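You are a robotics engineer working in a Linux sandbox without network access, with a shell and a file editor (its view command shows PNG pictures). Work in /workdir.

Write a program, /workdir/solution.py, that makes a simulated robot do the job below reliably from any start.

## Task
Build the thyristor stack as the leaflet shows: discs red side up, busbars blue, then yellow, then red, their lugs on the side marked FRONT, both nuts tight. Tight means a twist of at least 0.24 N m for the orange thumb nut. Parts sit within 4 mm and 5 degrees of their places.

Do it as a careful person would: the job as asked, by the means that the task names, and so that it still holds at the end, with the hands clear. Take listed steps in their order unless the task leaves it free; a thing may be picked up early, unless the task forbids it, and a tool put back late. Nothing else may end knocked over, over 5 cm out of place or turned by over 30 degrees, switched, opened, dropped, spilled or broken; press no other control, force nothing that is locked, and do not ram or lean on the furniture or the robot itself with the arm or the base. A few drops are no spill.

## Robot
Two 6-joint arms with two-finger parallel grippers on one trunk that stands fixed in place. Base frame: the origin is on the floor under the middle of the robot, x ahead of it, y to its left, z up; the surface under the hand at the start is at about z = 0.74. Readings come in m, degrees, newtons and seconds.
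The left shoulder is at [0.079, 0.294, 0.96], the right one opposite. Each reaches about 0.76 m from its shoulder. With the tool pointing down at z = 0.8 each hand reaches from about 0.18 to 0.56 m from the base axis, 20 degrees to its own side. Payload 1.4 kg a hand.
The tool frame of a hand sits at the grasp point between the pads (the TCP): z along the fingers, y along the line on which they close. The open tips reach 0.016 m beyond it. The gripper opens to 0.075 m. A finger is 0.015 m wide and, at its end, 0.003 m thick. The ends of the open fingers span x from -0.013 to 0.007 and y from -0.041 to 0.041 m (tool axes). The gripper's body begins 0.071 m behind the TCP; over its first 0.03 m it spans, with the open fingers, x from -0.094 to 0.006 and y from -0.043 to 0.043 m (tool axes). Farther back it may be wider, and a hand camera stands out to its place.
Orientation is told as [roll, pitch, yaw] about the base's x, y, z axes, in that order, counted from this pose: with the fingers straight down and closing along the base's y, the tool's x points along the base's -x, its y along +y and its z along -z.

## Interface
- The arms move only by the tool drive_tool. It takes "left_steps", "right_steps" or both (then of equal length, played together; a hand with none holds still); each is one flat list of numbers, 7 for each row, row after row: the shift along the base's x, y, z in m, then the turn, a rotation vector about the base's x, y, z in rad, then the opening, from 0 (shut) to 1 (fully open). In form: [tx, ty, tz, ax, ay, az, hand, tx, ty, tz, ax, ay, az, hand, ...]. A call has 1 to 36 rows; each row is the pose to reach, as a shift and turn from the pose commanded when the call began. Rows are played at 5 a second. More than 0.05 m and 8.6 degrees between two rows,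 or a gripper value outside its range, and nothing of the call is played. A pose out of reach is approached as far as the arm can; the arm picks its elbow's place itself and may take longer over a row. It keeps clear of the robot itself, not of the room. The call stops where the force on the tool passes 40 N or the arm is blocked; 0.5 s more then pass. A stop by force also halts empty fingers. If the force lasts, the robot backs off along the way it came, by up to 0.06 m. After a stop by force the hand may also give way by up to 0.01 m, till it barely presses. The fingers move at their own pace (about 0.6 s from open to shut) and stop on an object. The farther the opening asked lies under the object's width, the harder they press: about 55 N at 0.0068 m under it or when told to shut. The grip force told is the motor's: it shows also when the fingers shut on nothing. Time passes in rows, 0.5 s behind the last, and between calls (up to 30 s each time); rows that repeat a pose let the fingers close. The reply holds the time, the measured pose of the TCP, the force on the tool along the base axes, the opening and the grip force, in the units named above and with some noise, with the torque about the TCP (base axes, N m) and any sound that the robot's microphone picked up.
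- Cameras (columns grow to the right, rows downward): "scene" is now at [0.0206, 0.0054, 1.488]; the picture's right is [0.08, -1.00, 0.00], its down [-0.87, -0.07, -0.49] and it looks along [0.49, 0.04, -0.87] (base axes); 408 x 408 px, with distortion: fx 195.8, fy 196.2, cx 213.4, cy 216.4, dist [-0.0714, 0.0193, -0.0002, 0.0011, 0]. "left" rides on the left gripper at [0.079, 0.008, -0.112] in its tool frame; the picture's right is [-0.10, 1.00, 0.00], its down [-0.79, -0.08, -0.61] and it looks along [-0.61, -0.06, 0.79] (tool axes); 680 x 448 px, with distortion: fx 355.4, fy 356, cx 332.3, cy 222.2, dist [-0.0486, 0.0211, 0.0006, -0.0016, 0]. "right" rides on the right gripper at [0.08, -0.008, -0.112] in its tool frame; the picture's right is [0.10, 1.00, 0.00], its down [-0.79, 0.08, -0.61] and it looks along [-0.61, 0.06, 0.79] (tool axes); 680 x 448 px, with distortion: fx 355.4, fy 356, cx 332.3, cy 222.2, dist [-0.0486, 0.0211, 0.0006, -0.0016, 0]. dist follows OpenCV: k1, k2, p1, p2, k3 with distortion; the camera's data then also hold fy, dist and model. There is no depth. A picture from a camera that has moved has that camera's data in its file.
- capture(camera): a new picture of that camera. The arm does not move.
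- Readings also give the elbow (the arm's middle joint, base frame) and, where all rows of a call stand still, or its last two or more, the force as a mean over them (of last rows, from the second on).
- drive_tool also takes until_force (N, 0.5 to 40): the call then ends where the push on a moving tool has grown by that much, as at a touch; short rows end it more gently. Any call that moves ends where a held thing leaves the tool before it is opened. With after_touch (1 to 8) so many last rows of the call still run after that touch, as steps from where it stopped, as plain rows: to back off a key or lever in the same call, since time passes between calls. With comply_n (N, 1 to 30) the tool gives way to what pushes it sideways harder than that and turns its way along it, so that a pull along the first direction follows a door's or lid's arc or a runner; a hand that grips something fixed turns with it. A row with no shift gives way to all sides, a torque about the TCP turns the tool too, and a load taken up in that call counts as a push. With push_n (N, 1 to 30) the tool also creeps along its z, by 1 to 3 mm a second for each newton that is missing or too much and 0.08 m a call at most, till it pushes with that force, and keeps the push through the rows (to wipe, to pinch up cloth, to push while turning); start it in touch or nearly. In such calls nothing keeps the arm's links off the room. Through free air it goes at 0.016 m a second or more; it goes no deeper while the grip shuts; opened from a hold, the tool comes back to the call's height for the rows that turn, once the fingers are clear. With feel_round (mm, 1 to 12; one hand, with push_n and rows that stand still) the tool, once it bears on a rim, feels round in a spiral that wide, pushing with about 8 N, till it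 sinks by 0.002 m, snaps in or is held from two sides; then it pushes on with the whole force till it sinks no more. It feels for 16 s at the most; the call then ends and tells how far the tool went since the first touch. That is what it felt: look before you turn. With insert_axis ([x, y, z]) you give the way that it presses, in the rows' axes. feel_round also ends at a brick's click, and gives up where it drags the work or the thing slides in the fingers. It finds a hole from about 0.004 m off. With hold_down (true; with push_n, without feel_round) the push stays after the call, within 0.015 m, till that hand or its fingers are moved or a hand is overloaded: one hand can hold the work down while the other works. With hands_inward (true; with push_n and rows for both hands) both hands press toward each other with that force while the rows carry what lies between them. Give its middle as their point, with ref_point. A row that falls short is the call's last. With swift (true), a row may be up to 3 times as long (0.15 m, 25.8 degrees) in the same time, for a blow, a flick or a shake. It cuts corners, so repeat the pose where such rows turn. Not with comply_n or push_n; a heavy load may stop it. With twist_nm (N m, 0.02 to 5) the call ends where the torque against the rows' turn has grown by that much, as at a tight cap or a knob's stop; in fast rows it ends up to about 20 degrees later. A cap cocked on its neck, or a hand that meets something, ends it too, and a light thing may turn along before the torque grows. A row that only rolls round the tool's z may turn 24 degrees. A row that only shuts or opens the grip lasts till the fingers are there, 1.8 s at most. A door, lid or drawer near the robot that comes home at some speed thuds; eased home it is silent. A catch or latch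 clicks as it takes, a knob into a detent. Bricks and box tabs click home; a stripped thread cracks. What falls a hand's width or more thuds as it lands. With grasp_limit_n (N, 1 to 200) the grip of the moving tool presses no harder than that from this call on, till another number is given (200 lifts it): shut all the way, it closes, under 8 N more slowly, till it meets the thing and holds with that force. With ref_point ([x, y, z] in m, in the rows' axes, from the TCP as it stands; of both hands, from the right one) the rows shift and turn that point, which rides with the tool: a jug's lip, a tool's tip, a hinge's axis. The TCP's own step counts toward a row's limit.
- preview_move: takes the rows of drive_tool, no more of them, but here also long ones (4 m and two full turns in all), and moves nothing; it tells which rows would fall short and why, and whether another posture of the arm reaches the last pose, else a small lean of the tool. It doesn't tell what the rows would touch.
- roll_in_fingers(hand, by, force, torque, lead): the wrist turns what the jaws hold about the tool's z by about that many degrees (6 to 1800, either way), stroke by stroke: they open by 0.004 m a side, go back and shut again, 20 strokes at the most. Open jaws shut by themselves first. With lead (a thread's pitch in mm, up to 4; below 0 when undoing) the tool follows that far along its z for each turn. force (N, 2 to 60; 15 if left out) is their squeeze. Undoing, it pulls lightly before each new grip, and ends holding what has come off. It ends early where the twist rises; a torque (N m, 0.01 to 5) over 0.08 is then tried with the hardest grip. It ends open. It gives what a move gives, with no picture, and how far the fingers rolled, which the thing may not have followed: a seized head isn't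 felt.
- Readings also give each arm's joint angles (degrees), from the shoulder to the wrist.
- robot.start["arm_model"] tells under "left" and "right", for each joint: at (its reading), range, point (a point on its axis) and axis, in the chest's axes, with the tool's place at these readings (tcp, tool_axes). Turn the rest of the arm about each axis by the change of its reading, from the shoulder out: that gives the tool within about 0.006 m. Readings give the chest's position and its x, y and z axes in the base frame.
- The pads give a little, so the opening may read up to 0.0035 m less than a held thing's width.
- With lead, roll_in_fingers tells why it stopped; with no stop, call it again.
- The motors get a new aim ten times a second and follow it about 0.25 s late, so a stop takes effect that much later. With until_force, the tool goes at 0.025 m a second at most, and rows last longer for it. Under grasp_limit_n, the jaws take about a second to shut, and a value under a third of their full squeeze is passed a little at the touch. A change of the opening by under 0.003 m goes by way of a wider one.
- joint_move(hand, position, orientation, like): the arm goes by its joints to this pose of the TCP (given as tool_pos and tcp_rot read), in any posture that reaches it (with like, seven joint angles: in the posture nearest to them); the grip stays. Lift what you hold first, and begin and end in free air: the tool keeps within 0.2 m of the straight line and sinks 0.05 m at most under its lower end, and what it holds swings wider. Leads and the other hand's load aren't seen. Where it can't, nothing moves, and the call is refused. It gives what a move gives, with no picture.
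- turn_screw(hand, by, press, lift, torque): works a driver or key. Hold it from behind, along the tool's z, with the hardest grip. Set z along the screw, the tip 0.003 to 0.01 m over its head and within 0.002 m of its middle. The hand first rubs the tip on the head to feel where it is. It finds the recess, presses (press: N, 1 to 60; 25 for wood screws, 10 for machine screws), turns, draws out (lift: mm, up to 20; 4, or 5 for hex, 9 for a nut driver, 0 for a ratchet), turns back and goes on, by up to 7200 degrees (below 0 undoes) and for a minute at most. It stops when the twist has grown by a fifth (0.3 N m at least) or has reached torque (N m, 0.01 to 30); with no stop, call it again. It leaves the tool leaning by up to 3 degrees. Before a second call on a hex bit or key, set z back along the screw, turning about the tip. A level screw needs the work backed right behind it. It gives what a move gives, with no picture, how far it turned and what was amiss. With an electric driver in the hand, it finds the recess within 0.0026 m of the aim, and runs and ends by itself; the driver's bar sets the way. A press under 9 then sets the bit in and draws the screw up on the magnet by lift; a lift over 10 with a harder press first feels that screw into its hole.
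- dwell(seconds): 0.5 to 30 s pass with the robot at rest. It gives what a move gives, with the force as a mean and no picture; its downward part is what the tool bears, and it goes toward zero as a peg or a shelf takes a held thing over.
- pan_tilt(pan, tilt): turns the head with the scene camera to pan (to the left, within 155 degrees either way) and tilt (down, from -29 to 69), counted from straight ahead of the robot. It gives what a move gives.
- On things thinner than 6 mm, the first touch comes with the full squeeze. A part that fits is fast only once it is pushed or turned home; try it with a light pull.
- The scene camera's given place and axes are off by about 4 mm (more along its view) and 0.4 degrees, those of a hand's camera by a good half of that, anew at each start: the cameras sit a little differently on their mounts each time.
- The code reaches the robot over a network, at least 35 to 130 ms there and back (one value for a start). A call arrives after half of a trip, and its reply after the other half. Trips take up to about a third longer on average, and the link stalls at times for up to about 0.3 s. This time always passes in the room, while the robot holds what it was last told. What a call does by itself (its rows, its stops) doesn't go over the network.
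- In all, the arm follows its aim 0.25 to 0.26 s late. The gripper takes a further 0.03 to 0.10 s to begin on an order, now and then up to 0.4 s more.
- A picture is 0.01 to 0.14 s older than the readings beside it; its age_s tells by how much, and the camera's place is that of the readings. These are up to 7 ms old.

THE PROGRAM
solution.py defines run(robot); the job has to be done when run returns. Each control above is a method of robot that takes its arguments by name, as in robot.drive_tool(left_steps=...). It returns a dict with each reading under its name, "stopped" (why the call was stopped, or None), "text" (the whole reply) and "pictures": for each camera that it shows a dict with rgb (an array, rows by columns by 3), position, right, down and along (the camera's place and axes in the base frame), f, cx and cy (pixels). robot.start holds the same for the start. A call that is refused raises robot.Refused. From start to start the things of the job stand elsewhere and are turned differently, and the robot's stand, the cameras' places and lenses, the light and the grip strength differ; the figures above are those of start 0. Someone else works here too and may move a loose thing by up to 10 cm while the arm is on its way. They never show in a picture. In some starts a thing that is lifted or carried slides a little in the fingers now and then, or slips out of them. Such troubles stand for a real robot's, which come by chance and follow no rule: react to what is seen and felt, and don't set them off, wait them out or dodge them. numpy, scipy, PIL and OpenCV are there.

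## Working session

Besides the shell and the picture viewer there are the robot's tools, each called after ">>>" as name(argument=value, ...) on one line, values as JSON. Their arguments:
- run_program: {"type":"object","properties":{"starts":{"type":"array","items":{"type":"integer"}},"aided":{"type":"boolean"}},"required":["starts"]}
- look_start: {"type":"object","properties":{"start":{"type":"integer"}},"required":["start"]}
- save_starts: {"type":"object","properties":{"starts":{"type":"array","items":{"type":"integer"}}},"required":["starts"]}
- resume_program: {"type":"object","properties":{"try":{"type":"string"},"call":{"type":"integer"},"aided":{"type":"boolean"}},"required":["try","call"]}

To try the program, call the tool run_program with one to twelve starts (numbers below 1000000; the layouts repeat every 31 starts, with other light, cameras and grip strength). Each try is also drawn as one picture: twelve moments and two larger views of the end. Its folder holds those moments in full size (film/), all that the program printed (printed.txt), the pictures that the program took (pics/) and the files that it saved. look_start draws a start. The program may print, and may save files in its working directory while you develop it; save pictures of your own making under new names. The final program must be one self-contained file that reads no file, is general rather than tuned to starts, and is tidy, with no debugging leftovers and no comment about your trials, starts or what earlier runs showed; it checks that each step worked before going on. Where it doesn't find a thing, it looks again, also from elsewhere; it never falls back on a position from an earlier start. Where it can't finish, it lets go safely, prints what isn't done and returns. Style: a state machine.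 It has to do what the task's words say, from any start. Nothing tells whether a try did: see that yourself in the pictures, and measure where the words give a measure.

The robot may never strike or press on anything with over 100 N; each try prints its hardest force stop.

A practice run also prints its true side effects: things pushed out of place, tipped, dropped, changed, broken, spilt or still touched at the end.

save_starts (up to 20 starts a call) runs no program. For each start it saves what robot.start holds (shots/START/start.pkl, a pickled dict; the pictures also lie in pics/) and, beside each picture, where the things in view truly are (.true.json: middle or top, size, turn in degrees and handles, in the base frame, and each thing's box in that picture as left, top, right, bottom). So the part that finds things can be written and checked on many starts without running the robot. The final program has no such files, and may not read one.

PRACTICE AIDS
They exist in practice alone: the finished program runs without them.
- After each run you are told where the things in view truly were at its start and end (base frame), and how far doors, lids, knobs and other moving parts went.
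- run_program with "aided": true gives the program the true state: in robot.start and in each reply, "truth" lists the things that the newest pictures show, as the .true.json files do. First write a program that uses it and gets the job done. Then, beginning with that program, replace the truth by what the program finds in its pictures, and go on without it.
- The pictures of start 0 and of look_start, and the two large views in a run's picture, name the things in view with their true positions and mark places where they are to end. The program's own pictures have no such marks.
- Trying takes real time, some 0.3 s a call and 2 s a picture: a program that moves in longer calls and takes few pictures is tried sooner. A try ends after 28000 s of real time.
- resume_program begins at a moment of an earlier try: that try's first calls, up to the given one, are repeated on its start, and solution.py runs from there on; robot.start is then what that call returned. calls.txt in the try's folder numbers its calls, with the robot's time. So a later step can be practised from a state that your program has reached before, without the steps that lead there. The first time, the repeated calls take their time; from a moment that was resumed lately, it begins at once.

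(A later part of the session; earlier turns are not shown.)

```bash
cd /workdir; cat src/e_room.py src/f_arm.py src/g_eyes.py
```

```text
# ---------------------------------------------------------------- keeping clear of things

FAR, NOWHERE = 20 * MM, -9.0
BARE, UNSEEN, ODD = 0, 1, 3
TRUNK = np.eye(4), np.array([-0.3, -0.5, 0]), np.array([0.165, 0.5, 0.95])
HAND_BALLS = np.array([[0, 25, -5, 27], [0, -25, -5, 27], [-25, 25, -42, 40], [-25, -25, -42, 40], [-45, 0, -85, 68],
                       [-44, 0, -140, 38], [-44, 0, -180, 38], [87, 0, -122, 30], [35, 0, -125, 25]]) * MM
WRIST_BALLS = np.array([[74, 0, 0, 40], [74, 0, 45, 42], [74, 0, 78, 42], [25, 0, 38, 42]]) * MM
ARM_RADII = np.r_[WRIST_BALLS[:, 3], np.array([45, 45, 48, 50, 55]) * MM]
BALL_RADII = np.r_[HAND_BALLS[:, 3], ARM_RADII]


class Thing(Frame):
    """A shape at an uncertain place. One that is lost lies far below the spot where it was last known."""

    def __init__(self, belief, shape):
        super().__init__(belief, shift(0.45, 0, NOWHERE) @ turn(2, -np.pi / 2), np.zeros(6))
        self.shape, self.slack, self.met, self.in_doubt = shape, None, False, False

    def lost(self):
        return self.world()[2, 3] < 0

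    def middle(self):
        return carry(self.world(), self.shape.middle[None])[0]

    def askew(self):
        T = self.world()
        return T[2, 2] < np.cos(5 * DEG) or T[2, 3] > TABLE + 5 * MM

    def free(self, sigma):
        """Errors of a pose, from those in upright axes, less the turn that a round thing does not show."""
        upright = inv(self.world())
        upright[:3, 3] = 0
        return adjoint(upright) * sigma * np.c_[[1, 1, 1, 1, 1, self.shape.symmetry > 0]]


def balls(frames):
    """Middles of the balls that cover a hand, its wrist and its forearm."""
    elbow, wrist = frames[..., 2:3, :3, 3], frames[..., 3:4, :3, 3]
    forearm = wrist + np.linspace(0, 1, 5)[:, None] * (elbow - wrist)
    return np.concatenate([carry(frames[..., 6, :, :], HAND_BALLS[:, :3]),
                           carry(frames[..., 3, :, :], WRIST_BALLS[:, :3]), forearm], -2)


def nearest(distance, T, things):
    """How near a body at each of the poses T comes to the things, up to FAR."""
    least = np.full(len(T), FAR)
    if things and len(T):
        clumps = np.concatenate([carry(thing.world(), thing.shape.clumps) for thing in things])
        V = inv(T)
        pose, clump = np.nonzero(distance(carry(V, clumps.mean(1))) < FAR + CLUMP)
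        np.minimum.at(least, pose, distance(carry(V[pose], clumps[clump])).min(1, initial=FAR))
    return least


class Room:
    """The things, the mat that they lie on, and what stands round it."""

    def __init__(self, belief, shapes, shoulders):
        self.belief, self.shoulders = belief, shoulders
        self.things = [Thing(belief, shape) for shape in shapes]
        self.mat, self.leaflet = Thing(belief, None), Thing(belief, leaflet_shape())
        self.patches = self.worth = self.visits = np.zeros(0)
        self.thought_away = []

    def others(self, *left_out):
        return [thing for thing in self.things if thing not in [*left_out, *self.thought_away] and not thing.lost()]

    def lost(self):
        return [thing for thing in self.things if thing.lost() and thing.parent is None]

    def lose(self, thing):
        self.belief.put(thing, shift(z=NOWHERE) @ thing.world(), np.zeros(6))
        self.search_anew()

    def search_anew(self):
        """Each patch of the bench near the arms is worth a look; more, near where a thing was last known."""
        half = self.mat.shape.corners.max(0) - 20 * MM
        points = carry(self.mat.T, np.stack(grid(*[spaced(-end, end, 25 * MM) for end in half[:2]], [0]), 1))
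        card = moved_solids(self.leaflet.T, self.leaflet.shape.solids)
        self.patches = points[self.within_reach(points, 0.8) & ~hidden(self.shoulders.mean(0), points + 0.01 * EZ, card)]
        self.worth, self.visits = np.full(len(self.patches), UNSEEN), np.zeros(len(self.patches))
        for thing in self.lost():
            if thing.met:
                self.worth[norm((self.patches - thing.middle())[:, :2]) < 0.07] = ODD

    def looks_owed(self):
        return np.maximum(self.worth - self.visits, 0)

    def within_reach(self, points, reach):
        return norm(points[..., None, :2] - self.shoulders[:, :2]).min(-1) < reach

    def inside(self, points):
        """How far points lie within the edges of the bench."""
        return (self.mat.shape.corners.max(0) - abs(carry(inv(self.mat.T), points)))[..., :2].min(-1)

    def over_bench(self, points):
        """Distance of points from the bench top."""
        half = self.mat.shape.corners.max(0)[:2] + 8 * MM
        return box_distance(carry(inv(self.mat.T), points), np.r_[-half, -0.1], np.r_[half, 0])

    def margin(self, shape, T):
        """How far a thing at the poses T lies within the edges of the bench."""
        return self.inside(carry(T, shape.corners)).min(-1)

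    def from_walls(self, points):
        slabs = [(thing.T @ T, low, high) for thing in (self.mat, self.leaflet) for T, low, high in thing.shape.slabs]
        return np.min([box_distance(carry(inv(T), points), low, high) for T, low, high in slabs + [TRUNK]], 0)

    def gap(self, arm, q, opening, things, tips=0.0):
        """Clearance of an arm in the postures q. Its fingertips may come nearer by tips."""
        frames = arm.hand.frames(q)
        T, links = frames[:, 6], balls(frames)[:, len(HAND_BALLS):]
        fingers, body = (carry(T, points) for points in arm.gripper.corners(opening))
        gaps = [nearest(lambda points: arm.gripper.distance(points, opening, tips), T, things),
                self.over_bench(fingers).min(1) * (1 + 1.5 * tips / MM), self.over_bench(body).min(1),
                self.from_walls(np.concatenate([fingers, body], 1)).min(1),
                (self.from_walls(links) - ARM_RADII).min(1)]
        for thing in things:
            if thing.shape.radius > 0.1:
                points = carry(thing.world(), thing.shape.clumps[::3, 0])
                gaps.append((norm(links[:, :, None] - points) - ARM_RADII[:, None]).min((1, 2)))
        return np.min(gaps, 0)

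    def gap_of(self, shape, T, things):
        """Clearance of a thing at the poses T from other things and the walls."""
        return np.minimum(nearest(shape.field, T, things), self.from_walls(carry(T, shape.corners)).min(1))


def apart(own, other):
    """Clearance between the balls of one arm in many postures and those of the other in some."""
    gaps = norm(own[:, None, :, None] - other[None, :, None]) - BALL_RADII[:, None] - BALL_RADII
    return gaps.min((1, 2, 3))
# ---------------------------------------------------------------- driving an arm

ROW_SHIFT, ROW_TURN, MOST_ROWS = 35 * MM, 6.5 * DEG, 36


def length(A, B):
    """The rows that it takes from A to B at full pace."""
    step = step_between(A, B)
    return np.maximum(norm(step[..., :3]) / ROW_SHIFT, norm(step[..., 3:]) / ROW_TURN)


def eased(A, B, pace):
    count = int(length(A, B) / pace) + 1
    return stepped(A, np.r_[np.arange(count) + 0.5, count][:, None] / count * step_between(A, B))


class Arm:
    """Commands are the wanted joint readings, plus a learnt trim, plus what friction and the load take away."""

    STIFFNESS = np.array([80, 80, 80, 10, 10, 10])
    FRICTION = np.array([0.1, 0.33, 0.3, 0.22, 0.18, 0.16]) * DEG

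    def __init__(self, robot, belief, side):
        self.robot, self.side, self.sign = robot, side, 1 if side == 'left' else -1
        self.gripper = Gripper(self.sign)
        self.hand = Hand(belief, shift(*np.add(robot.start['chest position'], [0.06, 0.3 * self.sign, 0])))
        self.take(robot.start)
        self.mounts = [inv(self.reading) @ camera_pose(robot.start['pictures'][side])]
        self.eye = Frame(belief, self.mounts[0], spread(1.5, 3.5, 0.2, 0.2), self.hand)
        self.command, self.aim, self.trim, self.lead = self.reading, self.hand.q, np.zeros(6), np.zeros(6)
        self.asked, self.force, self.load_point = self.opening, np.zeros(3), np.zeros((1, 3))
        self.held = self.partner = self.home = None
        self.picture, self.gripped = Picture(robot.start['pictures'][side]), 0.0

    def take(self, reply):
        self.reading = shift(*reply[self.side + '_tool_pos'])
        self.reading[:3, :3] = Rotation.from_euler('xyz', reply[self.side + '_tcp_rot'], degrees=True).as_matrix()
        self.reading = self.reading @ DOWN
        self.opening = reply[self.side + '_opening']
        self.hand.read(self.reading)

    def take_picture(self):
        data = self.robot.capture(camera=self.side)['pictures'][self.side]
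        self.mounts.append(inv(self.reading) @ camera_pose(data))
        mount = stepped(self.mounts[0], np.median(step_between(self.mounts[0], np.array(self.mounts)), 0))
        self.hand.read(camera_pose(data) @ inv(mount))
        self.picture = Picture(data)
        return self.picture

    def dropped(self):
        return self.held and self.opening < self.gripped - min(8 * MM, 0.7 * self.gripped + 0.3 * MM)

    def aimed(self):
        return self.hand.frames(self.aim)[6]

    def balls(self):
        return balls(self.hand.frames(self.hand.q))[None]

    def give(self, q, force):
        """How far each joint must be driven past its place to exert a force at the load point."""
        frames = chain(q)
        places, axes = joint_lines(frames)
        levers = np.cross(axes, carry(frames[..., 6, :, :], self.load_point) - places)
        return (levers * force[..., None, :]).sum(-1) / self.STIFFNESS

    def lead_on(self, change):
        self.lead = np.clip(self.lead + 1.5 * change, -self.FRICTION, self.FRICTION)
        return self.lead

    def play(self, joints, opening=None, force=None, **options):
        """Play joint readings as rows, while what the tool exerts goes over to a force. Tells of a stop."""
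        change = 0 * self.force if force is None else force - self.force
        ramp = min(max(3, norm(change) / 0.8), len(joints))
        forces = self.force + np.minimum(np.arange(1, len(joints) + 1) / ramp, 1)[:, None] * change
        openings = np.broadcast_to(self.asked if opening is None else opening, len(joints))
        leads = [self.lead_on(change) for change in np.diff(np.vstack([self.aim, joints]), axis=0)]
        poses = self.hand.place @ chain(joints + self.trim + leads + self.give(joints, forces))[:, 6]
        for part in np.array_split(np.arange(len(poses)), (len(poses) - 1) // MOST_ROWS + 1):
            rows = np.c_[step_between(self.command, poses[part]), np.clip(openings[part] / FULL_OPENING, 0, 1)]
            try:
                reply = self.robot.drive_tool(**{self.side + '_steps': rows.ravel().tolist()}, **options)
            except self.robot.Refused as refusal:
                raise Trouble(f'a move was refused ({refusal})')
            last = part[-1]
            self.command, self.aim, self.asked, self.force = poses[last], joints[last], openings[last], forces[last]
            self.take(reply)
            self.partner.take(reply)
            if reply['stopped']:
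                self.command, self.aim = self.reading, self.hand.q
                self.trim, self.lead = -self.give(self.aim, self.force), np.zeros(6)
            if self.dropped():
                raise Trouble(f'the {self.held.shape.name} slipped out')
            if reply['stopped']:
                return reply['stopped']
            if any(key.startswith(self.side + ' hand out of reach') for key in reply):
                self.aim = self.hand.q
                self.command = self.hand.place @ chain(self.aim + self.trim + self.give(self.aim, self.force))[6]
                raise Trouble(f'the {self.side} arm was held back')

    def follow(self, way, pace=1.0, **options):
        """Go through poses in straight lines."""
        poses = np.concatenate([eased(A, B, pace) for A, B in zip([self.aimed(), *way], way)])
        joints, ok = self.hand.joints(poses, 0.5 * DEG, 6 * DEG)
        if not ok[-1]:
            raise Trouble(f'the {self.side} arm does not reach that far')
        stop = self.play(joints, **options)
        if stop:
            raise Trouble(f'the {self.side} arm was stopped ({stop})')

    def correction(self, point):
        """The small change of the joints that does most to bring a point of the tool to where it is aimed."""
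        frames = chain(self.aim)
        places, axes = joint_lines(frames)
        J = np.vstack([np.cross(axes, carry(frames[6], point[None]) - places).T, 50 * MM * axes.T])
        return np.linalg.solve(J.T @ J + (20 * MM) ** 2 * np.eye(6), J.T @ J @ (self.aim - self.hand.q))

    def settle(self, T, tolerance, points=PAD, tries=5):
        """Trim the commands, in free air, until some points of the tool are where T has them."""
        if length(self.aimed(), T) > 0.15:
            self.follow([T], 0.3)
        q = self.hand.joints(T)[0]
        for _ in range(tries):
            miss = carry(self.hand.world(), points) - carry(T, points)
            if norm(miss * [1, 1, 0.6]).max() < tolerance:
                break
            change = self.correction(points.mean(0))
            self.lead_on(0.5 * change)
            self.trim = np.clip(self.trim + 0.6 * change, -5 * DEG, 5 * DEG)
            self.play(q[None])
        return norm(carry(self.hand.world(), points) - carry(T, points)).max()

    def fingers(self, opening, **options):
        self.play(self.aim[None], opening, **options)

    def exert(self, force):
        self.play(np.tile(self.aim, (int(norm(force - self.force) / 0.8) + 3, 1)), force=force)
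# ---------------------------------------------------------------- finding things and keeping track of them

SIGHTING, ROUGH_SIGHTING = spread(0.2, 0.2, 0.2, 0.2), spread(2, 2, 0.6, 0.6)
CREEP, PUSH = spread(0.04, 0.03, 0.02, 0.03), spread(6, 2, 2, 5)


def convincing(fit, share=0.52, count=12):
    return fit.count >= count and fit.share > share and fit.surprise < 30


def rectangle(points):
    """The pose and the half sizes of the least rectangle round nearly all of some points on the bench."""
    turns = turn(2, np.arange(0, 90, 0.5) * DEG)
    low, high = np.percentile(carry(inv(turns), points), [0.2, 99.8], axis=1)
    best = (high - low)[:, :2].prod(1).argmin()
    return turns[best] @ shift(*(low + high)[best] / 2), (high - low)[best, :2] / 2


class Eyes:
    def __init__(self, belief, room):
        self.belief, self.room, self.moved = belief, room, False

    def calibrate(self, arm, picture):
        """Learn how a camera sits on its hand from the open fingers."""
        fit = best_fit(picture, Fingers(arm.opening), inv(arm.eye.T), self.belief.doubt(arm.hand, arm.eye),
                       Fingers.solids)
        if convincing(fit):
            self.belief.learn(arm.hand, arm.eye, fit.weight, fit.pull, spread(0.15, 0.15, 0.1, 0.1))

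    def find_mat(self, data):
        """Measure the mat in a picture of the head camera. Tells whether it is there."""
        picture, room = Picture(data), self.room
        patches = ndimage.label(ndimage.binary_opening(picture.labels == MAT, np.ones((2, 2))))[0]
        pixels = np.argwhere((patches > 0) & (np.bincount(patches.ravel())[patches] > 60))[:, ::-1]
        points = picture.onto(camera_pose(data), pixels, TABLE)
        points = points[room.within_reach(points, 1.3)]
        if len(points) > 800:
            T, half = rectangle(points)
            room.mat.shape = mat_shape(half, carry(inv(T), room.shoulders))
            self.belief.put(room.mat, T, spread(10, 0, 0, 1.5))
        return len(points) > 800

    def find_leaflet(self, data):
        picture, room = Picture(data), self.room
        found = picture.candidates(room.leaflet.shape, *room.leaflet.shape.rests[0], camera_pose(data), picture.labels,
                                   lambda points: room.inside(points) > -0.02, 55 * DEG)
        if found and found[0][0] > 0.7:
            self.belief.put(room.leaflet, found[0][1], spread(12, 0, 0, 2.5))
        return not room.leaflet.lost()

    def blockers(self, arm, things):
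        """The solids that may hide something from an arm's camera, in its axes."""
        hands = [moved_solids(each.hand.world(), each.gripper.solids(each.opening, each is arm))
                 for each in (arm, arm.partner)]
        solids = np.concatenate(hands + [moved_solids(thing.world(), thing.shape.solids) for thing in things])
        return moved_solids(inv(arm.eye.world()), solids)

    def fit(self, arm, thing, slack=np.zeros((6, 1)), pinned=False):
        """Lay a thing onto the newest picture. If pinned, its place in the picture is known nearly."""
        T = inv(arm.eye.world()) @ thing.world()
        doubt = self.belief.doubt(thing, arm.eye) + slack @ slack.T
        if pinned:
            sight = inv(T)[:3, 3] / norm(T[:3, 3])
            known = np.diag([0, 0, 0, 0, 0, (5 * DEG) ** -2])
            known[:3, :3] = (np.eye(3) - np.outer(sight, sight)) / (2 * MM + 0.12 * min(thing.shape.radius, 0.07)) ** 2
            doubt = np.linalg.solve(np.eye(6) + doubt @ known, doubt)
        return best_fit(arm.picture, thing.shape, T, doubt, self.blockers(arm, self.room.others(thing)))

    def accept(self, arm, thing, fit):
        self.belief.learn(thing, arm.eye, fit.weight, fit.pull, SIGHTING)

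    def colours(self, arm, thing):
        """The colours that show where a thing should be, and those that it has there."""
        T, spots = inv(arm.eye.world()) @ thing.world(), thing.shape.spots
        points = carry(T, spots[:, :3])
        shown = ((spots[:, 3:6] @ T[:3, :3].T * points).sum(1) < -0.25 * norm(points)) & (spots[:, 6] != MAT)
        shown[shown] = arm.picture.shows(points[shown], self.blockers(arm, self.room.others(thing)))
        u, v = arm.picture.project(points[shown]).round().astype(int).T
        return arm.picture.labels[v, u], spots[shown, 6]

    def gone(self, arm, thing):
        """Whether the bare mat shows where a thing should lie."""
        found = self.colours(arm, thing)[0] if thing.parent is None else []
        return len(found) >= 8 and (found == MAT).mean() > 0.65

    def guesses(self, arm, thing):
        """Poses that the colours of the newest picture suggest for a thing, with their errors.

        One that went astray may lie any way, also on other things and on top of the stack.
        """
        room, eye, shape, astray = self.room, arm.eye.world(), thing.shape, thing.met and thing.lost()
        foot, hands, every = room.things[0], self.blockers(arm, []), np.arange(len(COLOURS))
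        others = [other for other in room.others(thing) if other.parent is not thing]
        labels = arm.picture.labels_without(
            [(carry(inv(eye) @ other.world(), hull), other.shape.spots[:, 6] if astray and other in others else every)
             for other in others + [room.leaflet] for hull in other.shape.hulls])

        def in_sight(points):
            rays = eye[:3, 3] - points
            return ((room.inside(points) > -0.03) & (room.from_walls(points) > -0.015)
                    & (norm(rays) < np.minimum(3.2 * rays[..., 2], 0.65)))

        def on_stack(points):
            return in_sight(points) & (norm((points - foot.middle())[..., :2]) < 0.11)

        top = max([other.T[2, 3] + other.shape.height for other in others if other.parent is foot], default=0)
        for height, allowed in [(0, in_sight), (top, on_stack)][:2 if astray and top else 1]:
            for rest, sigma in shape.rests[:None if astray else 1]:
                for likeness, T in arm.picture.candidates(shape, shift(z=height) @ rest, sigma, eye, labels, allowed):
                    shown = arm.picture.shows(carry(inv(eye) @ T, shape.spots[:, :3]), hands).mean()
                    if likeness > 0.68 and shown > 0.85 - shape.radius:
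                        yield T, np.maximum(sigma, spread(0, 2, 1, 0) * (height > 0))

    def find(self, arm, thing):
        """Look for a thing all over the newest picture, first by its colours and then by its edges."""
        before, twins, found = thing.T, thing.shape.twins, []
        for T, sigma in list(self.guesses(arm, thing)):
            thing.T = T @ twins[np.trace(inv(before) @ T @ twins, 0, 1, 2).argmax()]
            fit, level = self.fit(arm, thing, thing.free(sigma), pinned=True), sigma[3] < 8 * DEG
            if convincing(fit, 0.6 if level else 0.66, 30):
                likeness = arm.picture.likeness(thing.shape, fit.T[None], arm.picture.labels)[0]
                found.append((0.36 * fit.share * fit.count ** 0.25 + likeness + 0.08 * level, thing.T, thing.free(sigma), fit))
        thing.T = before
        if found:
            _, T, slack, fit = max(found, key=lambda entry: entry[0])
            astray = thing.met and thing.lost()
            self.belief.put(thing, T, slack)
            self.accept(arm, thing, fit)
            thing.in_doubt = astray and thing.askew()
            self.moved = thing.met = True
        return bool(found)

    def look_closer(self, arm, thing):
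        """Seek a thing that was not seen at first: in its place, near it, and anywhere."""
        first, gone = self.fit(arm, thing), self.gone(arm, thing)
        if convincing(first) and not gone:
            self.accept(arm, thing, first)
            return True
        slack = thing.free(PUSH if thing.parent is None else 0.1 * PUSH) if thing.slack is None else thing.slack
        fit = self.fit(arm, thing, slack)
        if convincing(fit, 0.68, 25) and not gone:
            self.belief.loosen(thing, slack)
            self.accept(arm, thing, fit)
            return True
        if thing.parent is None and (gone or first.share < 0.5 and first.count >= 30) and self.find(arm, thing):
            return True
        if gone:
            self.room.lose(thing)
        return False

    def look(self, arm):
        """Take a picture and refine the belief. Gives the things that were seen."""
        picture, room = arm.take_picture(), self.room
        V = inv(arm.eye.world())
        shown = [thing for thing in room.others()
                 if picture.shows(carry(V @ thing.world(), thing.shape.corners), Fingers.solids).any()]
        shown.sort(key=lambda thing: np.trace(self.belief.doubt(thing, arm.eye)) / thing.shape.radius)
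        seen, doubtful = [], []
        for thing in shown:
            self.belief.loosen(thing, CREEP if thing.slack is None else 0.08 * thing.slack)
            fit = self.fit(arm, thing)
            if convincing(fit) and not self.gone(arm, thing):
                self.accept(arm, thing, fit)
                seen.append(thing)
            elif fit.count >= 20:
                doubtful.append(thing)
        if seen or len(doubtful) < 2 or self.sure_of(arm):
            seen += [thing for thing in doubtful if self.look_closer(arm, thing)]
            seen += [thing for thing in room.lost() if self.find(arm, thing)]
        return seen

    def sure_of(self, arm):
        return np.trace(self.belief.doubt(arm.eye, self.room.things[0])[:3, :3]) < (6 * MM) ** 2

    def mat_goes_on(self, arm, fit):
        """Whether the mat's colour shows beyond what was taken for its edges."""
        points = carry(fit.T, np.vstack([fit.edges[:, :3] * scale for scale in (1.025, 1.09)]))
        return sample(np.float32(arm.picture.labels == MAT), arm.picture.project(points)[None]).mean() > 0.08

    def look_round(self, arm):
        """Look, and also check the edges of the mat and the leaflet, and note which patches of the bench are bare."""
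        room = self.room
        if self.look(arm):
            for thing in (room.mat, room.leaflet):
                fit = None if thing.lost() else self.fit(arm, thing)
                if fit and convincing(fit, 0.6) and not (thing is room.mat and self.mat_goes_on(arm, fit)):
                    self.belief.learn(thing, arm.eye, fit.weight, fit.pull, ROUGH_SIGHTING)
        points = carry(inv(arm.eye.world()), room.patches)
        shown = arm.picture.shows(points, self.blockers(arm, room.others())) & (norm(points) < 0.55)
        bare = sample(ndimage.uniform_filter(np.float32(arm.picture.labels == MAT), 7), arm.picture.project(points)[None])[0]
        room.worth[shown & (bare < 0.1) & (room.worth > BARE)] = ODD
        room.worth[shown & (bare > 0.5)] = BARE

    def lettered(self, arm, points):
        """Whether there is print on some points of a face; None if they do not show."""
        points = carry(inv(arm.eye.world()), points)
        shown = arm.picture.shows(points, self.blockers(arm, self.room.others()))
        if shown.mean() > 0.5:
            dark, light = np.percentile(sample(arm.picture.smooth, arm.picture.project(points[shown])[None])[0, :, 0],
                                        [15, 85])
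            return light + 4 > 1.2 * (dark + 4)
```

```bash
cd /workdir; cat src/h_planner.py
```

```text
# ---------------------------------------------------------------- planning

CLEAR, TIPS, HOVER = 15 * MM, 6 * MM, 30 * MM
TO_TAKE, TO_LEAVE = 15 * MM, 7 * MM
Hold = namedtuple('Hold', 'cost arm grip place')
Move = namedtuple('Move', 'cost thing arm grip width goal final hold')
Haul = namedtuple('Haul', 'cost thing arm twin tool way hooked')
TRAIL, NOTCH = 68 * MM, 7 * DEG


def move_between(cost, thing, take, place, final):
    """Take a thing by a hold, and put it at a place: in the stack (final), or on the bench."""
    twin, (grip, width, _) = inv(thing.world()) @ take.place, thing.shape.grips[take.grip]
    return Move(cost, thing, take.arm, twin @ grip, width, place @ inv(twin), final, take)


def raised(T, height):
    """Tool poses, drawn upward within the plane of the fingers."""
    up = EZ - T[..., :3, 1] * T[..., 2:3, 1]
    return shift(*(height * up / norm(up)[..., None]).T) @ T


def trailed(T, way):
    """Where a thing comes to lie when it is pulled a way along the bench by its hole at +x."""
    bearing = np.arctan2(way[..., 1], way[..., 0])
    swing = 2 * np.arctan(np.tan(wrap(yaw_of(T) - bearing) / 2) * np.exp(-norm(way) / TRAIL))
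    return shift(*(carry(T, HOLES)[1] + way).T) @ turn(2, bearing + swing) @ shift(-ROD_X)


def swept(move):
    """Points near the bench that the hand and the thing take up in a move."""
    if isinstance(move, Haul):
        start, ways = move.thing.world() @ move.twin, np.linspace(0 * EZ, move.way, 8)
        places = trailed(start, ways) if move.hooked else shift(*ways.T) @ start
        tools, opening = shift(*ways.T) @ start @ move.tool, 0.0
    else:
        places, opening = np.array([move.thing.world(), move.goal]), opened(move.width, TO_TAKE)
        tools = places @ move.grip
    points = np.vstack([*carry(tools, np.vstack(move.arm.gripper.corners(opening))),
                        *carry(places, move.thing.shape.clumps[:, 0])])
    return points[points[:, 2] < TABLE + 45 * MM]


def cheapest(moves):
    return min(filter(None, moves), key=lambda move: move.cost, default=None)


def crowding(gap):
    """The cost of a clearance."""
    return np.where(gap > 3 * MM, 25 * MM / np.maximum(gap, MM) - 25 * MM / FAR, np.inf)


def strain(q):
    """The cost of a posture that is stretched or twisted."""
    return np.exp(-q[:, 2] / (22 * DEG)) * 2 + abs(q[:, 4:]).sum(1) * 0.3


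def opened(width, extra):
    return min(width + extra, FULL_OPENING)


class Planner:
    def __init__(self, room, arms):
        self.room, self.arms, self.random, self.whim = room, arms, np.random.default_rng(1), 0.0

    def gaps(self, arm, T, opening=None):
        """Clearance of an arm and its load at the tool poses T; below zero out of reach."""
        q, ok = arm.hand.joints(T, 2 * DEG, 11 * DEG)
        out, things = np.full(len(T), -1.0), self.room.others(arm.held)
        if ok.any():
            opening = arm.opening if opening is None else opening
            gaps = [self.room.gap(arm, q[ok], opening, things), apart(balls(arm.hand.frames(q[ok])), arm.partner.balls())]
            if arm.held:
                load = T[ok] @ arm.held.T
                gaps += [self.room.gap_of(arm.held.shape, load, things),
                         self.room.over_bench(carry(load, arm.held.shape.corners)).min(1),
                         self.room.inside(load[:, :3, 3]),
                         (norm(carry(load, arm.held.shape.corners)[:, :, None] - arm.partner.balls())
                          - BALL_RADII).min((1, 2))]
            out[ok] = np.min(gaps, 0)
        return out

    def route(self, arm, goal, opening):
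        """Via poses that lead to a goal through free air: a roadmap whose edges are checked as needed."""
        ends = np.array([arm.aimed(), goal])
        end_gaps = self.gaps(arm, ends, opening)

        def free(A, B, clear):
            T = between(A, B, int(2.5 * length(A, B)) + 2)
            need = np.minimum(clear, np.min([gap - 2 * MM + 0.4 * clear * length(end, T)
                                             for gap, end in zip(np.maximum(end_gaps, -0.05), ends)], 0))
            return (self.gaps(arm, T, opening) >= need).all()

        if free(*ends, CLEAR):
            return [goal]
        for count, scatter, clear, hops in ((120, 0.05, CLEAR, 0), (400, 0.1, CLEAR, 0.1), (400, 0.12, CLEAR / 2, 0.3)):
            t = np.clip(self.random.uniform(-0.4, 1.4, (count, 1)), 0, 1)
            vias = arm.hand.frames(arm.aim + t * (arm.hand.joints(goal)[0] - arm.aim))[:, 6]
            inward = arm.hand.place[:3, 3] + 0.2 * EZ - vias[:, :3, 3]
            vias[:, :3, 3] += (self.random.normal(size=(count, 3)) * scatter * self.random.random((count, 1))
                               + inward * self.random.uniform(0, 0.4, (count, 1))
                               + EZ * self.random.uniform(0, 0.15, (count, 1)))
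            nodes = np.concatenate([ends, vias[self.gaps(arm, vias, opening) > clear + 3 * MM][:150]])
            i, j = grid(np.arange(len(nodes)), np.arange(len(nodes)))
            q, rows = arm.hand.joints(nodes)[0], length(nodes[i], nodes[j])
            cost = np.where(abs(q[i] - q[j]).max(1) < 130 * DEG, 1.5 + rows + hops * rows ** 2, np.inf)
            cost, checked = cost.reshape(len(nodes), -1), set()
            for _ in range(250):
                total, before = dijkstra(cost, indices=1, return_predecessors=True)
                if np.isinf(total[0]):
                    break
                path = [0]
                while path[-1] != 1:
                    path.append(before[path[-1]])
                for a, b in zip(path, path[1:]):
                    if (a, b) not in checked and not free(nodes[a], nodes[b], clear):
                        cost[a, b] = cost[b, a] = np.inf
                        break
                    checked.add((a, b))
                else:
                    return list(nodes[path[1:]])
        raise Trouble(f'the {arm.side} arm finds no free way')

    def way_out(self, arm, T, opening):
        """The pose that is best drawn back to from T, with the fingers moving in their own plane."""
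        back = np.cross(T[:3, 1], EZ)
        angles = np.array([0, 25, 50, 70, 85, -25, -50]) * DEG
        back *= -np.sign(back @ (T[:3, 2] - T[:3, 0])) / norm(back)
        steps = np.outer(np.cos(angles), EZ) + np.outer(np.sin(angles), back)
        distances = np.arange(1, 16) * 10 * MM
        poses = shift(*(steps[:, None] * distances[:, None]).reshape(-1, 3).T) @ T
        gaps, shut = (self.gaps(arm, poses, each).reshape(len(steps), -1) for each in (opening, 0.0))
        score = gaps[:, :5].mean(1, keepdims=True) + np.minimum.accumulate(gaps, 1) + np.minimum(gaps, shut)
        return poses[(score + steps[:, 2:] * MM - 0.03 * distances - (distances < 35 * MM)).argmax()]

    def viewpoint(self, arm, points, things, work=None, above=0.0, facing=EZ):
        """A pose from which an arm's camera sees the points, clear of the partner's work poses; None if there is none."""
        count, uniform, target = 900, self.random.uniform, points.mean(0)
        bearing = np.arctan2(*(target - arm.hand.place[:3, 3])[1::-1])
        T = tool_axes(bearing + uniform(-1.1, 1.1, count), uniform(-10, 62, count) * DEG, uniform(-0.3, 0.3, count))
        rays = np.c_[uniform(-0.6, 0.6, count), uniform(-0.45, 0.1, count), np.ones(count)]
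        rays *= (uniform(0.2, 0.44, count) / norm(rays))[:, None]
        T[:, :3, 3] = target - carry(T @ arm.eye.T, rays[:, None])[:, 0]
        if work is not None:
            T[0] = arm.aimed()
        T = T[(T[:, 2, 3] > TABLE + 0.06) & (carry(T, np.vstack(arm.gripper.corners(0.0)))[..., 2].min(1) > TABLE + above)]
        T = T[self.gaps(arm, T, 0.0) >= FAR]
        blockers = [moved_solids(thing.world(), thing.shape.solids) for thing in things] + [Fingers.solids]
        partner = arm.partner
        if work is not None:
            busy = balls(partner.hand.frames(partner.hand.joints(work)[0]))
            T = T[apart(balls(arm.hand.frames(arm.hand.joints(T)[0])), busy) > 2 * FAR]
        for pose in [partner.hand.world()] if work is None else work[:2]:
            blockers.append(moved_solids(pose, partner.gripper.solids(partner.opening, False)))
        if not len(T):
            return None
        blockers, own = np.concatenate(blockers), moved_solids(inv(arm.eye.T), arm.gripper.solids(0.0, True))
        scores = []
        for pose in T[:120]:
            V = inv(pose @ arm.eye.T)
            shown = arm.picture.shows(carry(V, points), np.concatenate([own, moved_solids(V, blockers)]))
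            sight = carry(V, target[None])[0]
            score = shown.mean() - 0.8 * norm(sight) - 0.004 * length(arm.aimed(), pose)
            if work is None:
                score -= 0.4 * (V[:3, :3] @ facing @ sight) / norm(sight)
            else:
                other = target - (work[0] @ partner.eye.T)[:3, 3]
                score -= 0.3 * abs(V[:3, :3] @ other @ sight) / norm(other) / norm(sight)
                score -= 0.5 * max(0.45 + V[:3, 2] @ sight / norm(sight), 0)
            scores.append(score + 0.05 * (length(arm.aimed(), pose) < 0.01))
        return T[np.argmax(scores)]

    def effort(self, arm, T, opening, things, lift):
        """The cost of coming down from a height to each of the tool poses T, among some things."""
        gap, cost = np.full(len(T), FAR), 6 * T[:, 2, 1] ** 2
        gap[~arm.hand.joints(T)[1] | (abs(T[:, 2, 1]) > 0.8)], worst = 0, np.zeros(len(T))
        for height in sorted({0, lift / 3, lift}):
            alive = np.nonzero(gap > 3 * MM)[0]
            if len(alive):
                joints, reached = arm.hand.joints(raised(T[alive], height))
                gap[alive] = np.minimum(gap[alive], self.room.gap(arm, joints, opening, things, TIPS) * reached)
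                worst[alive] = np.maximum(worst[alive], strain(joints))
        return cost + crowding(gap) + worst

    def rate(self, arm, shape, places, grips, things, extra, lift):
        """The least cost of holding a thing at each place by each grip, and the twin of the place that has it."""
        tools = np.array([shape.grips[k][0] for k in grips])
        widths = np.array([shape.grips[k][1] for k in grips])
        T = places[:, None, None] @ shape.twins[None, None] @ tools[None, :, None]
        cost = np.zeros(T.shape[:3])
        for width in np.unique(widths):
            poses = T[:, widths == width]
            cost[:, widths == width] = self.effort(arm, poses.reshape(-1, 4, 4), opened(width, extra), things,
                                                   lift).reshape(poses.shape[:3])
        return cost.min(2), places[:, None] @ shape.twins[cost.argmin(2)]

    def free_spots(self, thing, count):
        """Poses in which a thing could lie on the bench with room round it."""
        room, shape = self.room, thing.shape
        points = self.random.choice(room.patches, 12 * count) + self.random.uniform(-25, 25, (12 * count, 3)) * MM
        spots = shift(*points.T[:2], TABLE) @ turn(2, self.random.uniform(-np.pi, np.pi, len(points)))
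        spots = spots[(room.margin(shape, spots) > 15 * MM) & room.within_reach(points, 0.68)]
        return spots[room.gap_of(shape, spots, room.others(thing)) > 10 * MM][:count]

    def holds(self, thing, place, extra, lift, things, loosely=False):
        """The ways to hold a thing at a place, the best first. Loosely, it may hang a little askew or high."""
        shape, found = thing.shape, []
        for arm in self.arms:
            places, costs = [place], [0]
            if loosely:
                across = np.cross(place[:3, 3] - arm.hand.place[:3, 3], EZ)
                for tilt, high, cost in ((3, 0.8, 1), (6, 1.6, 2.5), (0, 3, 3), (0, 6, 6)):
                    places.append(stepped(place, np.r_[high * MM * EZ, tilt * DEG * across / norm(across)]))
                    costs.append(cost)
            cost, twins = self.rate(arm, shape, np.array(places), range(len(shape.grips)), things, extra, lift)
            cost += np.add.outer(costs, [grip[2] + self.whim * self.random.random() for grip in shape.grips])
            found += [Hold(cost[n, k], arm, k, twins[n, k]) for k, n in enumerate(cost.argmin(0)) if cost[n, k] < np.inf]
        return sorted(found, key=lambda hold: hold.cost)

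    def takes(self, thing):
        """The ways to take a thing from the bench, or out of the stack, where it is gripped as if it lay level."""
        T, others = thing.world(), self.room.others(thing)
        if thing.parent is None:
            return self.holds(thing, T, TO_TAKE, HOVER, others)
        return self.holds(thing, shift(*T[:3, 3]) @ turn(2, yaw_of(T)), TO_LEAVE, 10 * MM, others, not thing.shape.symmetry)

    def best_at(self, thing, spots, holds, extra):
        """For each spot, the least cost of going on with one of the holds, that hold, and the spot's twin for it."""
        best = [(np.inf, None, None)] * len(spots)
        for arm in self.arms:
            own = [hold for hold in holds if hold.arm is arm][:6]
            if own and len(spots):
                cost, twins = self.rate(arm, thing.shape, spots, [hold.grip for hold in own],
                                        self.room.others(thing), extra, HOVER)
                cost += [hold.cost for hold in own]
                best = [min(old, (cost[n, k], own[k], twins[n, k]), key=lambda entry: entry[0])
                        for n, (old, k) in enumerate(zip(best, cost.argmin(1)))]
        return best

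    def transfer(self, thing, leaves, patience):
        """The next move toward one of the holds at a thing's seat: straight there, or to a spot for a better grip."""
        shape, takes = thing.shape, self.takes(thing)
        moves = [move_between(take.cost + leave.cost - shape.grips[take.grip][2], thing, take, leave.place, True)
                 for take in takes for leave in leaves if (take.arm, take.grip) == (leave.arm, leave.grip)]
        direct = min([move.cost for move in moves], default=np.inf)
        if takes and leaves and direct > leaves[0].cost + patience + 1:
            spots = self.free_spots(thing, 400 if shape.symmetry else 50)
            onward = np.array([entry[0] for entry in self.best_at(thing, spots, leaves, TO_TAKE)])
            good = np.argsort(onward)[:60 if shape.symmetry else 10]
            for n, (cost, take, place) in zip(good, self.best_at(thing, spots[good], takes, TO_LEAVE)):
                if onward[n] + cost < np.inf:
                    way = norm(place[:3, 3] - thing.world()[:3, 3])
                    moves.append(move_between(onward[n] + patience + 0.3 * cost + 2 * way, thing, take, place, False))
        return cheapest(moves)

    def put_away(self, thing, points):
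        """A move that takes a thing away from some points."""
        spots = self.free_spots(thing, 150 if thing.shape.symmetry else 50)
        spots = spots[norm(spots[:, None, :2, 3] - points[:, :2]).min(1) > thing.shape.radius + 25 * MM]
        moves = [move_between(cost + 10 * norm(place[:3, 3] - thing.world()[:3, 3]), thing, take, place, False)
                 for cost, take, place in self.best_at(thing, spots, self.takes(thing), TO_LEAVE) if take]
        return cheapest(moves)

    def put_back(self, move):
        """A move that sets a held thing down, where one of the hands can take it again."""
        if move.hold is None:
            return move
        thing, spots = move.thing, self.free_spots(move.thing, 300 if move.thing.shape.symmetry else 50)
        twin = thing.shape.grips[move.hold.grip][0] @ inv(move.grip)
        return cheapest(move._replace(cost=cost + 3 * norm(place[:3, 3] - thing.middle()), goal=place @ twin, final=False)
                        for cost, take, place in self.best_at(thing, spots, [move.hold], TO_TAKE) if cost < np.inf)

    def unhandy(self, thing, points):
        """The cost of leaving a thing at some points of the bench: far from the arms, or hemmed in."""
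        room = self.room
        skin = np.vstack([carry(other.world(), other.shape.clumps[:, 0]) for other in room.others(thing)])
        space = np.min([cKDTree(skin[:, :2]).query(points[:, :2])[0], room.from_walls(points) - 50 * MM,
                        room.inside(points)], 0) - thing.shape.radius
        reach = norm(points[:, None, :2] - room.shoulders[:, :2]).min(1)
        return np.maximum(40 * MM - space, 0) / (10 * MM) + np.maximum(reach - 0.45, 0) / (20 * MM)

    def right(self, thing):
        """A move that takes a thing any way it can be taken, and lays it down as upright as the hand can turn it."""
        room, shape, others, count = self.room, thing.shape, self.room.others(thing), 40000
        skin, uniform, moves = shape.clumps.reshape(-1, 3), self.random.uniform, []
        patches = room.patches[room.within_reach(room.patches, 0.62) & (room.inside(room.patches) > shape.radius + 20 * MM)]
        unhandy = self.unhandy(thing, patches)
        for arm in self.arms:
            for grips, width, costs in shape.pinches:
                opening = opened(width, TO_TAKE)
                clear = arm.gripper.distance(carry(inv(grips), skin), opening, 0).min(1) > 4 * MM
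                grips = shape.twins[:, None] @ grips[clear]
                costs = costs[clear] + self.effort(arm, (thing.world() @ grips).reshape(-1, 4, 4), opening, others,
                                                   HOVER).reshape(grips.shape[:2])
                usable = np.nonzero(costs.min(0, initial=np.inf) < np.inf)[0]
                if not len(usable):
                    continue
                k, n = self.random.choice(usable, count), self.random.choice(len(patches), count)
                grip, fall = grips[costs.argmin(0)[k], k], uniform(0, 1, count) ** 3 * 30 * MM
                T = (turn(2, uniform(-np.pi, np.pi, count)) @ turn(0, uniform(-0.9, 0.9, count) ** 3)
                     @ tool_axes(0, uniform(-75, 95, count) * DEG) @ inv(grip))
                corners = carry(T, shape.corners)
                T[:, :3, 3] = patches[n] - corners.mean(1) * [1, 1, 0] + np.outer(fall - corners[..., 2].min(1), EZ)
                tilt = np.arccos(np.clip(T[:, 2, 2], -1, 1))
                cost = costs.min(0)[k] + fall / (8 * MM) + unhandy[n] + np.where(
                    tilt < shape.safe_tilt, tilt / (12 * DEG), 20 + np.where(tilt < 98 * DEG, tilt / (40 * DEG), 10 * np.sin(tilt) + 10))
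                best = np.argsort(np.where(arm.hand.joints(T @ grip)[1], cost, np.inf))
                best = np.r_[best[:2500], best[2500::30]]
                best = best[room.gap_of(shape, T[best], others) > 8 * MM]
                if len(best):
                    cost = cost[best] + self.effort(arm, T[best] @ grip[best], opening, others, HOVER)
                    at = best[cost.argmin()]
                    moves.append(Move(cost.min() + self.whim * self.random.random(), thing, arm, grip[at], width, T[at],
                                      False, None))
        return cheapest(move for move in moves if move.cost < np.inf)

    def stroke(self, arm, nut, place, grip):
        """The longest clockwise run of turns of a nut at a place that a grip can follow, and its cost."""
        away = np.arctan2(*(arm.hand.place[:3, 3] - place[:3, 3])[1::-1])
        turns = turn(2, away + np.pi - yaw_of(place @ grip) - np.arange(0, 2 * np.pi, NOTCH))
        q, ok = arm.hand.joints(place @ turns @ grip, 6 * DEG, 22 * DEG)
        if ok.any():
            ok[ok] = self.room.gap(arm, q[ok], 42 * MM, self.room.others(nut), TIPS) > 7 * MM
        runs = ndimage.label(ok)[0]
        run = np.nonzero(ok & (runs == np.bincount(runs, ok).argmax()))[0]
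        if len(run) < 6:
            return turns[:1], np.inf
        run = run[max(len(run) - 15, 0) // 2:][:15]
        return turns[run], 60 / len(run) + 2 * strain(q[run]).mean()

    def wrenches(self, nut, place):
        """The ways to hold a nut on its rod for turning, the best first."""
        found = []
        for arm in self.arms:
            for k, (grip, _, cost) in enumerate(nut.shape.grips):
                turns, effort = self.stroke(arm, nut, place, grip)
                found.append(Hold(cost + effort + self.whim * self.random.random(), arm, k, place @ turns[0]))
        return sorted([hold for hold in found if hold.cost < np.inf], key=lambda hold: hold.cost)

    def fingertips(self, arm, points, leans):
        """Random poses with the lowest corner of the shut fingertips at some points, and which of them the arm reaches."""
        count, uniform = len(points), self.random.uniform
        bearing = np.arctan2(*(points.mean(0) - arm.hand.place[:3, 3])[1::-1])
        roll = uniform(-1, 1, count) * uniform(0, 1.7, count)
        T = tool_axes(bearing + uniform(-0.6, 0.6, count), uniform(*leans, count) * DEG, roll)
        corners = carry(T, TIP)
        T[:, :3, 3] = points - corners[np.arange(count), corners[..., 2].argmin(1)]
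        return T, roll, np.nonzero(arm.hand.joints(T)[1] & arm.hand.joints(shift(z=HOVER) @ T)[1])[0]

    def hooks(self, arm, thing, hole):
        """Poses in which the corner of the shut fingertips dips into a hole, with their costs, the best first."""
        T, roll, ok = self.fingertips(arm, np.tile(hole - 3 * MM * EZ, (2500, 1)), (25, 72))
        if not len(ok):
            return []
        T, q = T[ok[:400]], arm.hand.joints(T[ok[:400]])[0]
        cost = crowding(self.room.gap(arm, q, 0.0, self.room.others(thing), TIPS)) + strain(q) + 2 * roll[ok[:400]] ** 2
        return [(cost[n], T[n]) for n in np.argsort(cost)[:3] if cost[n] < np.inf]

    def haul(self, thing):
        """The best way to pull a thing that no grip reaches to where one does."""
        room, shape, found = self.room, thing.shape, []
        others, bearings = room.others(thing), around(18)
        ways = bearings[:, None] * np.arange(1, 15)[:, None] * 10 * MM
        for twin in shape.twins if shape.symmetry and thing.parent is None and thing.T[2, 2] > 0.9 else []:
            T = thing.world() @ twin
            hooks = [(cost, arm, tool) for arm in self.arms
                     for cost, tool in self.hooks(arm, thing, carry(T, HOLES)[1] + shape.height * EZ)]
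            if not hooks:
                continue
            spots = trailed(T, ways.reshape(-1, 3))
            gaps = room.gap_of(shape, spots, others).reshape(ways.shape[:2])
            free = room.margin(shape, spots).reshape(gaps.shape) > min(room.margin(shape, T) - 3 * MM, 15 * MM)
            free &= gaps > min(room.gap_of(shape, T[None], others)[0] - 2 * MM, 5 * MM)
            onward = np.full(gaps.shape, np.inf)
            ends = np.logical_and.accumulate(free, 1) & (np.arange(gaps.shape[1]) % 2 == 1)
            grips = np.argsort([cost for _, _, cost in shape.grips])
            if ends.any():
                places = spots[ends.ravel()]
                onward[ends] = 25 * np.min([norm(places[:, :2, 3] - arm.hand.place[:2, 3]) for arm in self.arms], 0)
                onward[ends] += np.min([np.minimum(self.rate(arm, shape, places, grips[::2], others, TO_TAKE, 0)[0], 8)
                                        for arm in self.arms], (0, 2))
            for cost, arm, tool in hooks:
                q, ok = arm.hand.joints(shift(*ways[free].T) @ tool)
                gap = np.zeros(free.shape)
                gap[free] = ok * room.gap(arm, q, 0.0, others, TIPS)
                total = cost + onward + 8 * norm(ways) + crowding(np.minimum.accumulate(np.minimum(gap, gaps + 5 * MM), 1))
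                best = np.unravel_index(total.argmin(), total.shape)
                if total[best] < np.inf:
                    found.append(Haul(total[best], thing, arm, twin, inv(T) @ tool, ways[best], True))
        return cheapest(found)

    def shove(self, thing):
        """The best push with the shut fingertips that brings a thing out into the open, or topples it upright."""
        room, shape, T, count, found = self.room, thing.shape, thing.world(), 30000, []
        others, bearings, heights = room.others(thing), around(24), carry(T, shape.corners)[:, 2]
        ways = bearings[:, None] * np.arange(1, 11)[:, None] * 10 * MM
        spots = shift(*ways.reshape(-1, 3).T) @ T
        free = ((room.margin(shape, spots) > min(room.margin(shape, T) - 3 * MM, 30 * MM))
                & (room.gap_of(shape, spots, others) > min(room.gap_of(shape, T[None], others)[0] - 3 * MM, 5 * MM)))
        onward = self.unhandy(thing, thing.middle() + ways.reshape(-1, 3)).reshape(ways.shape[:2])
        onward += 8 * (bearings @ T[:3, 2:3]) * (abs(T[2, 2]) < 0.5)
        onward[~np.logical_and.accumulate(free.reshape(onward.shape), 1) | (norm(ways) < 25 * MM)] = np.inf
        k, n = (self.random.choice(size, count) for size in onward.shape)
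        k, n = k[onward[k, n] < np.inf], n[onward[k, n] < np.inf]
        for arm in self.arms if len(k) and thing.parent is None else []:
            points = thing.middle() - bearings[k] * self.random.uniform(0, shape.radius + 35 * MM, (len(k), 1))
            points[:, 2] = self.random.uniform(heights.min() + 4 * MM, heights.max() - 3 * MM, len(k))
            tools, _, ok = self.fingertips(arm, points, (0, 72))
            ends = shift(*(ways[k, n] + 8 * MM * bearings[k]).T) @ tools
            ok = ok[arm.hand.joints(ends[ok])[1]][:4000]
            touch = shift(*(15 * MM * bearings[k[ok]] + 2 * MM * EZ).T) @ tools[ok]
            ok = ok[nearest(lambda points: arm.gripper.distance(points, 0.0, 0), touch, [thing]) < 0]
            cost = onward[k[ok], n[ok]] + self.whim * self.random.random(len(ok))
            for poses, things in ((tools, others + [thing]), (shift(z=HOVER / 2) @ tools, others + [thing]),
                                  (shift(*ways[k, n].T / 2) @ tools, others), (ends, others)):
                if len(ok):
                    q = arm.hand.joints(poses[ok])[0]
                    cost = cost + (crowding(room.gap(arm, q, 0.0, things, TIPS / 3)) + strain(q)) / 3
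                    ok, cost = ok[cost < np.inf], cost[cost < np.inf]
            if len(ok):
                best = ok[cost.argmin()]
                way = ends[best, :3, 3] - tools[best, :3, 3]
                found.append(Haul(cost.min(), thing, arm, np.eye(4), inv(T) @ tools[best], way, False))
        return cheapest(found)
```

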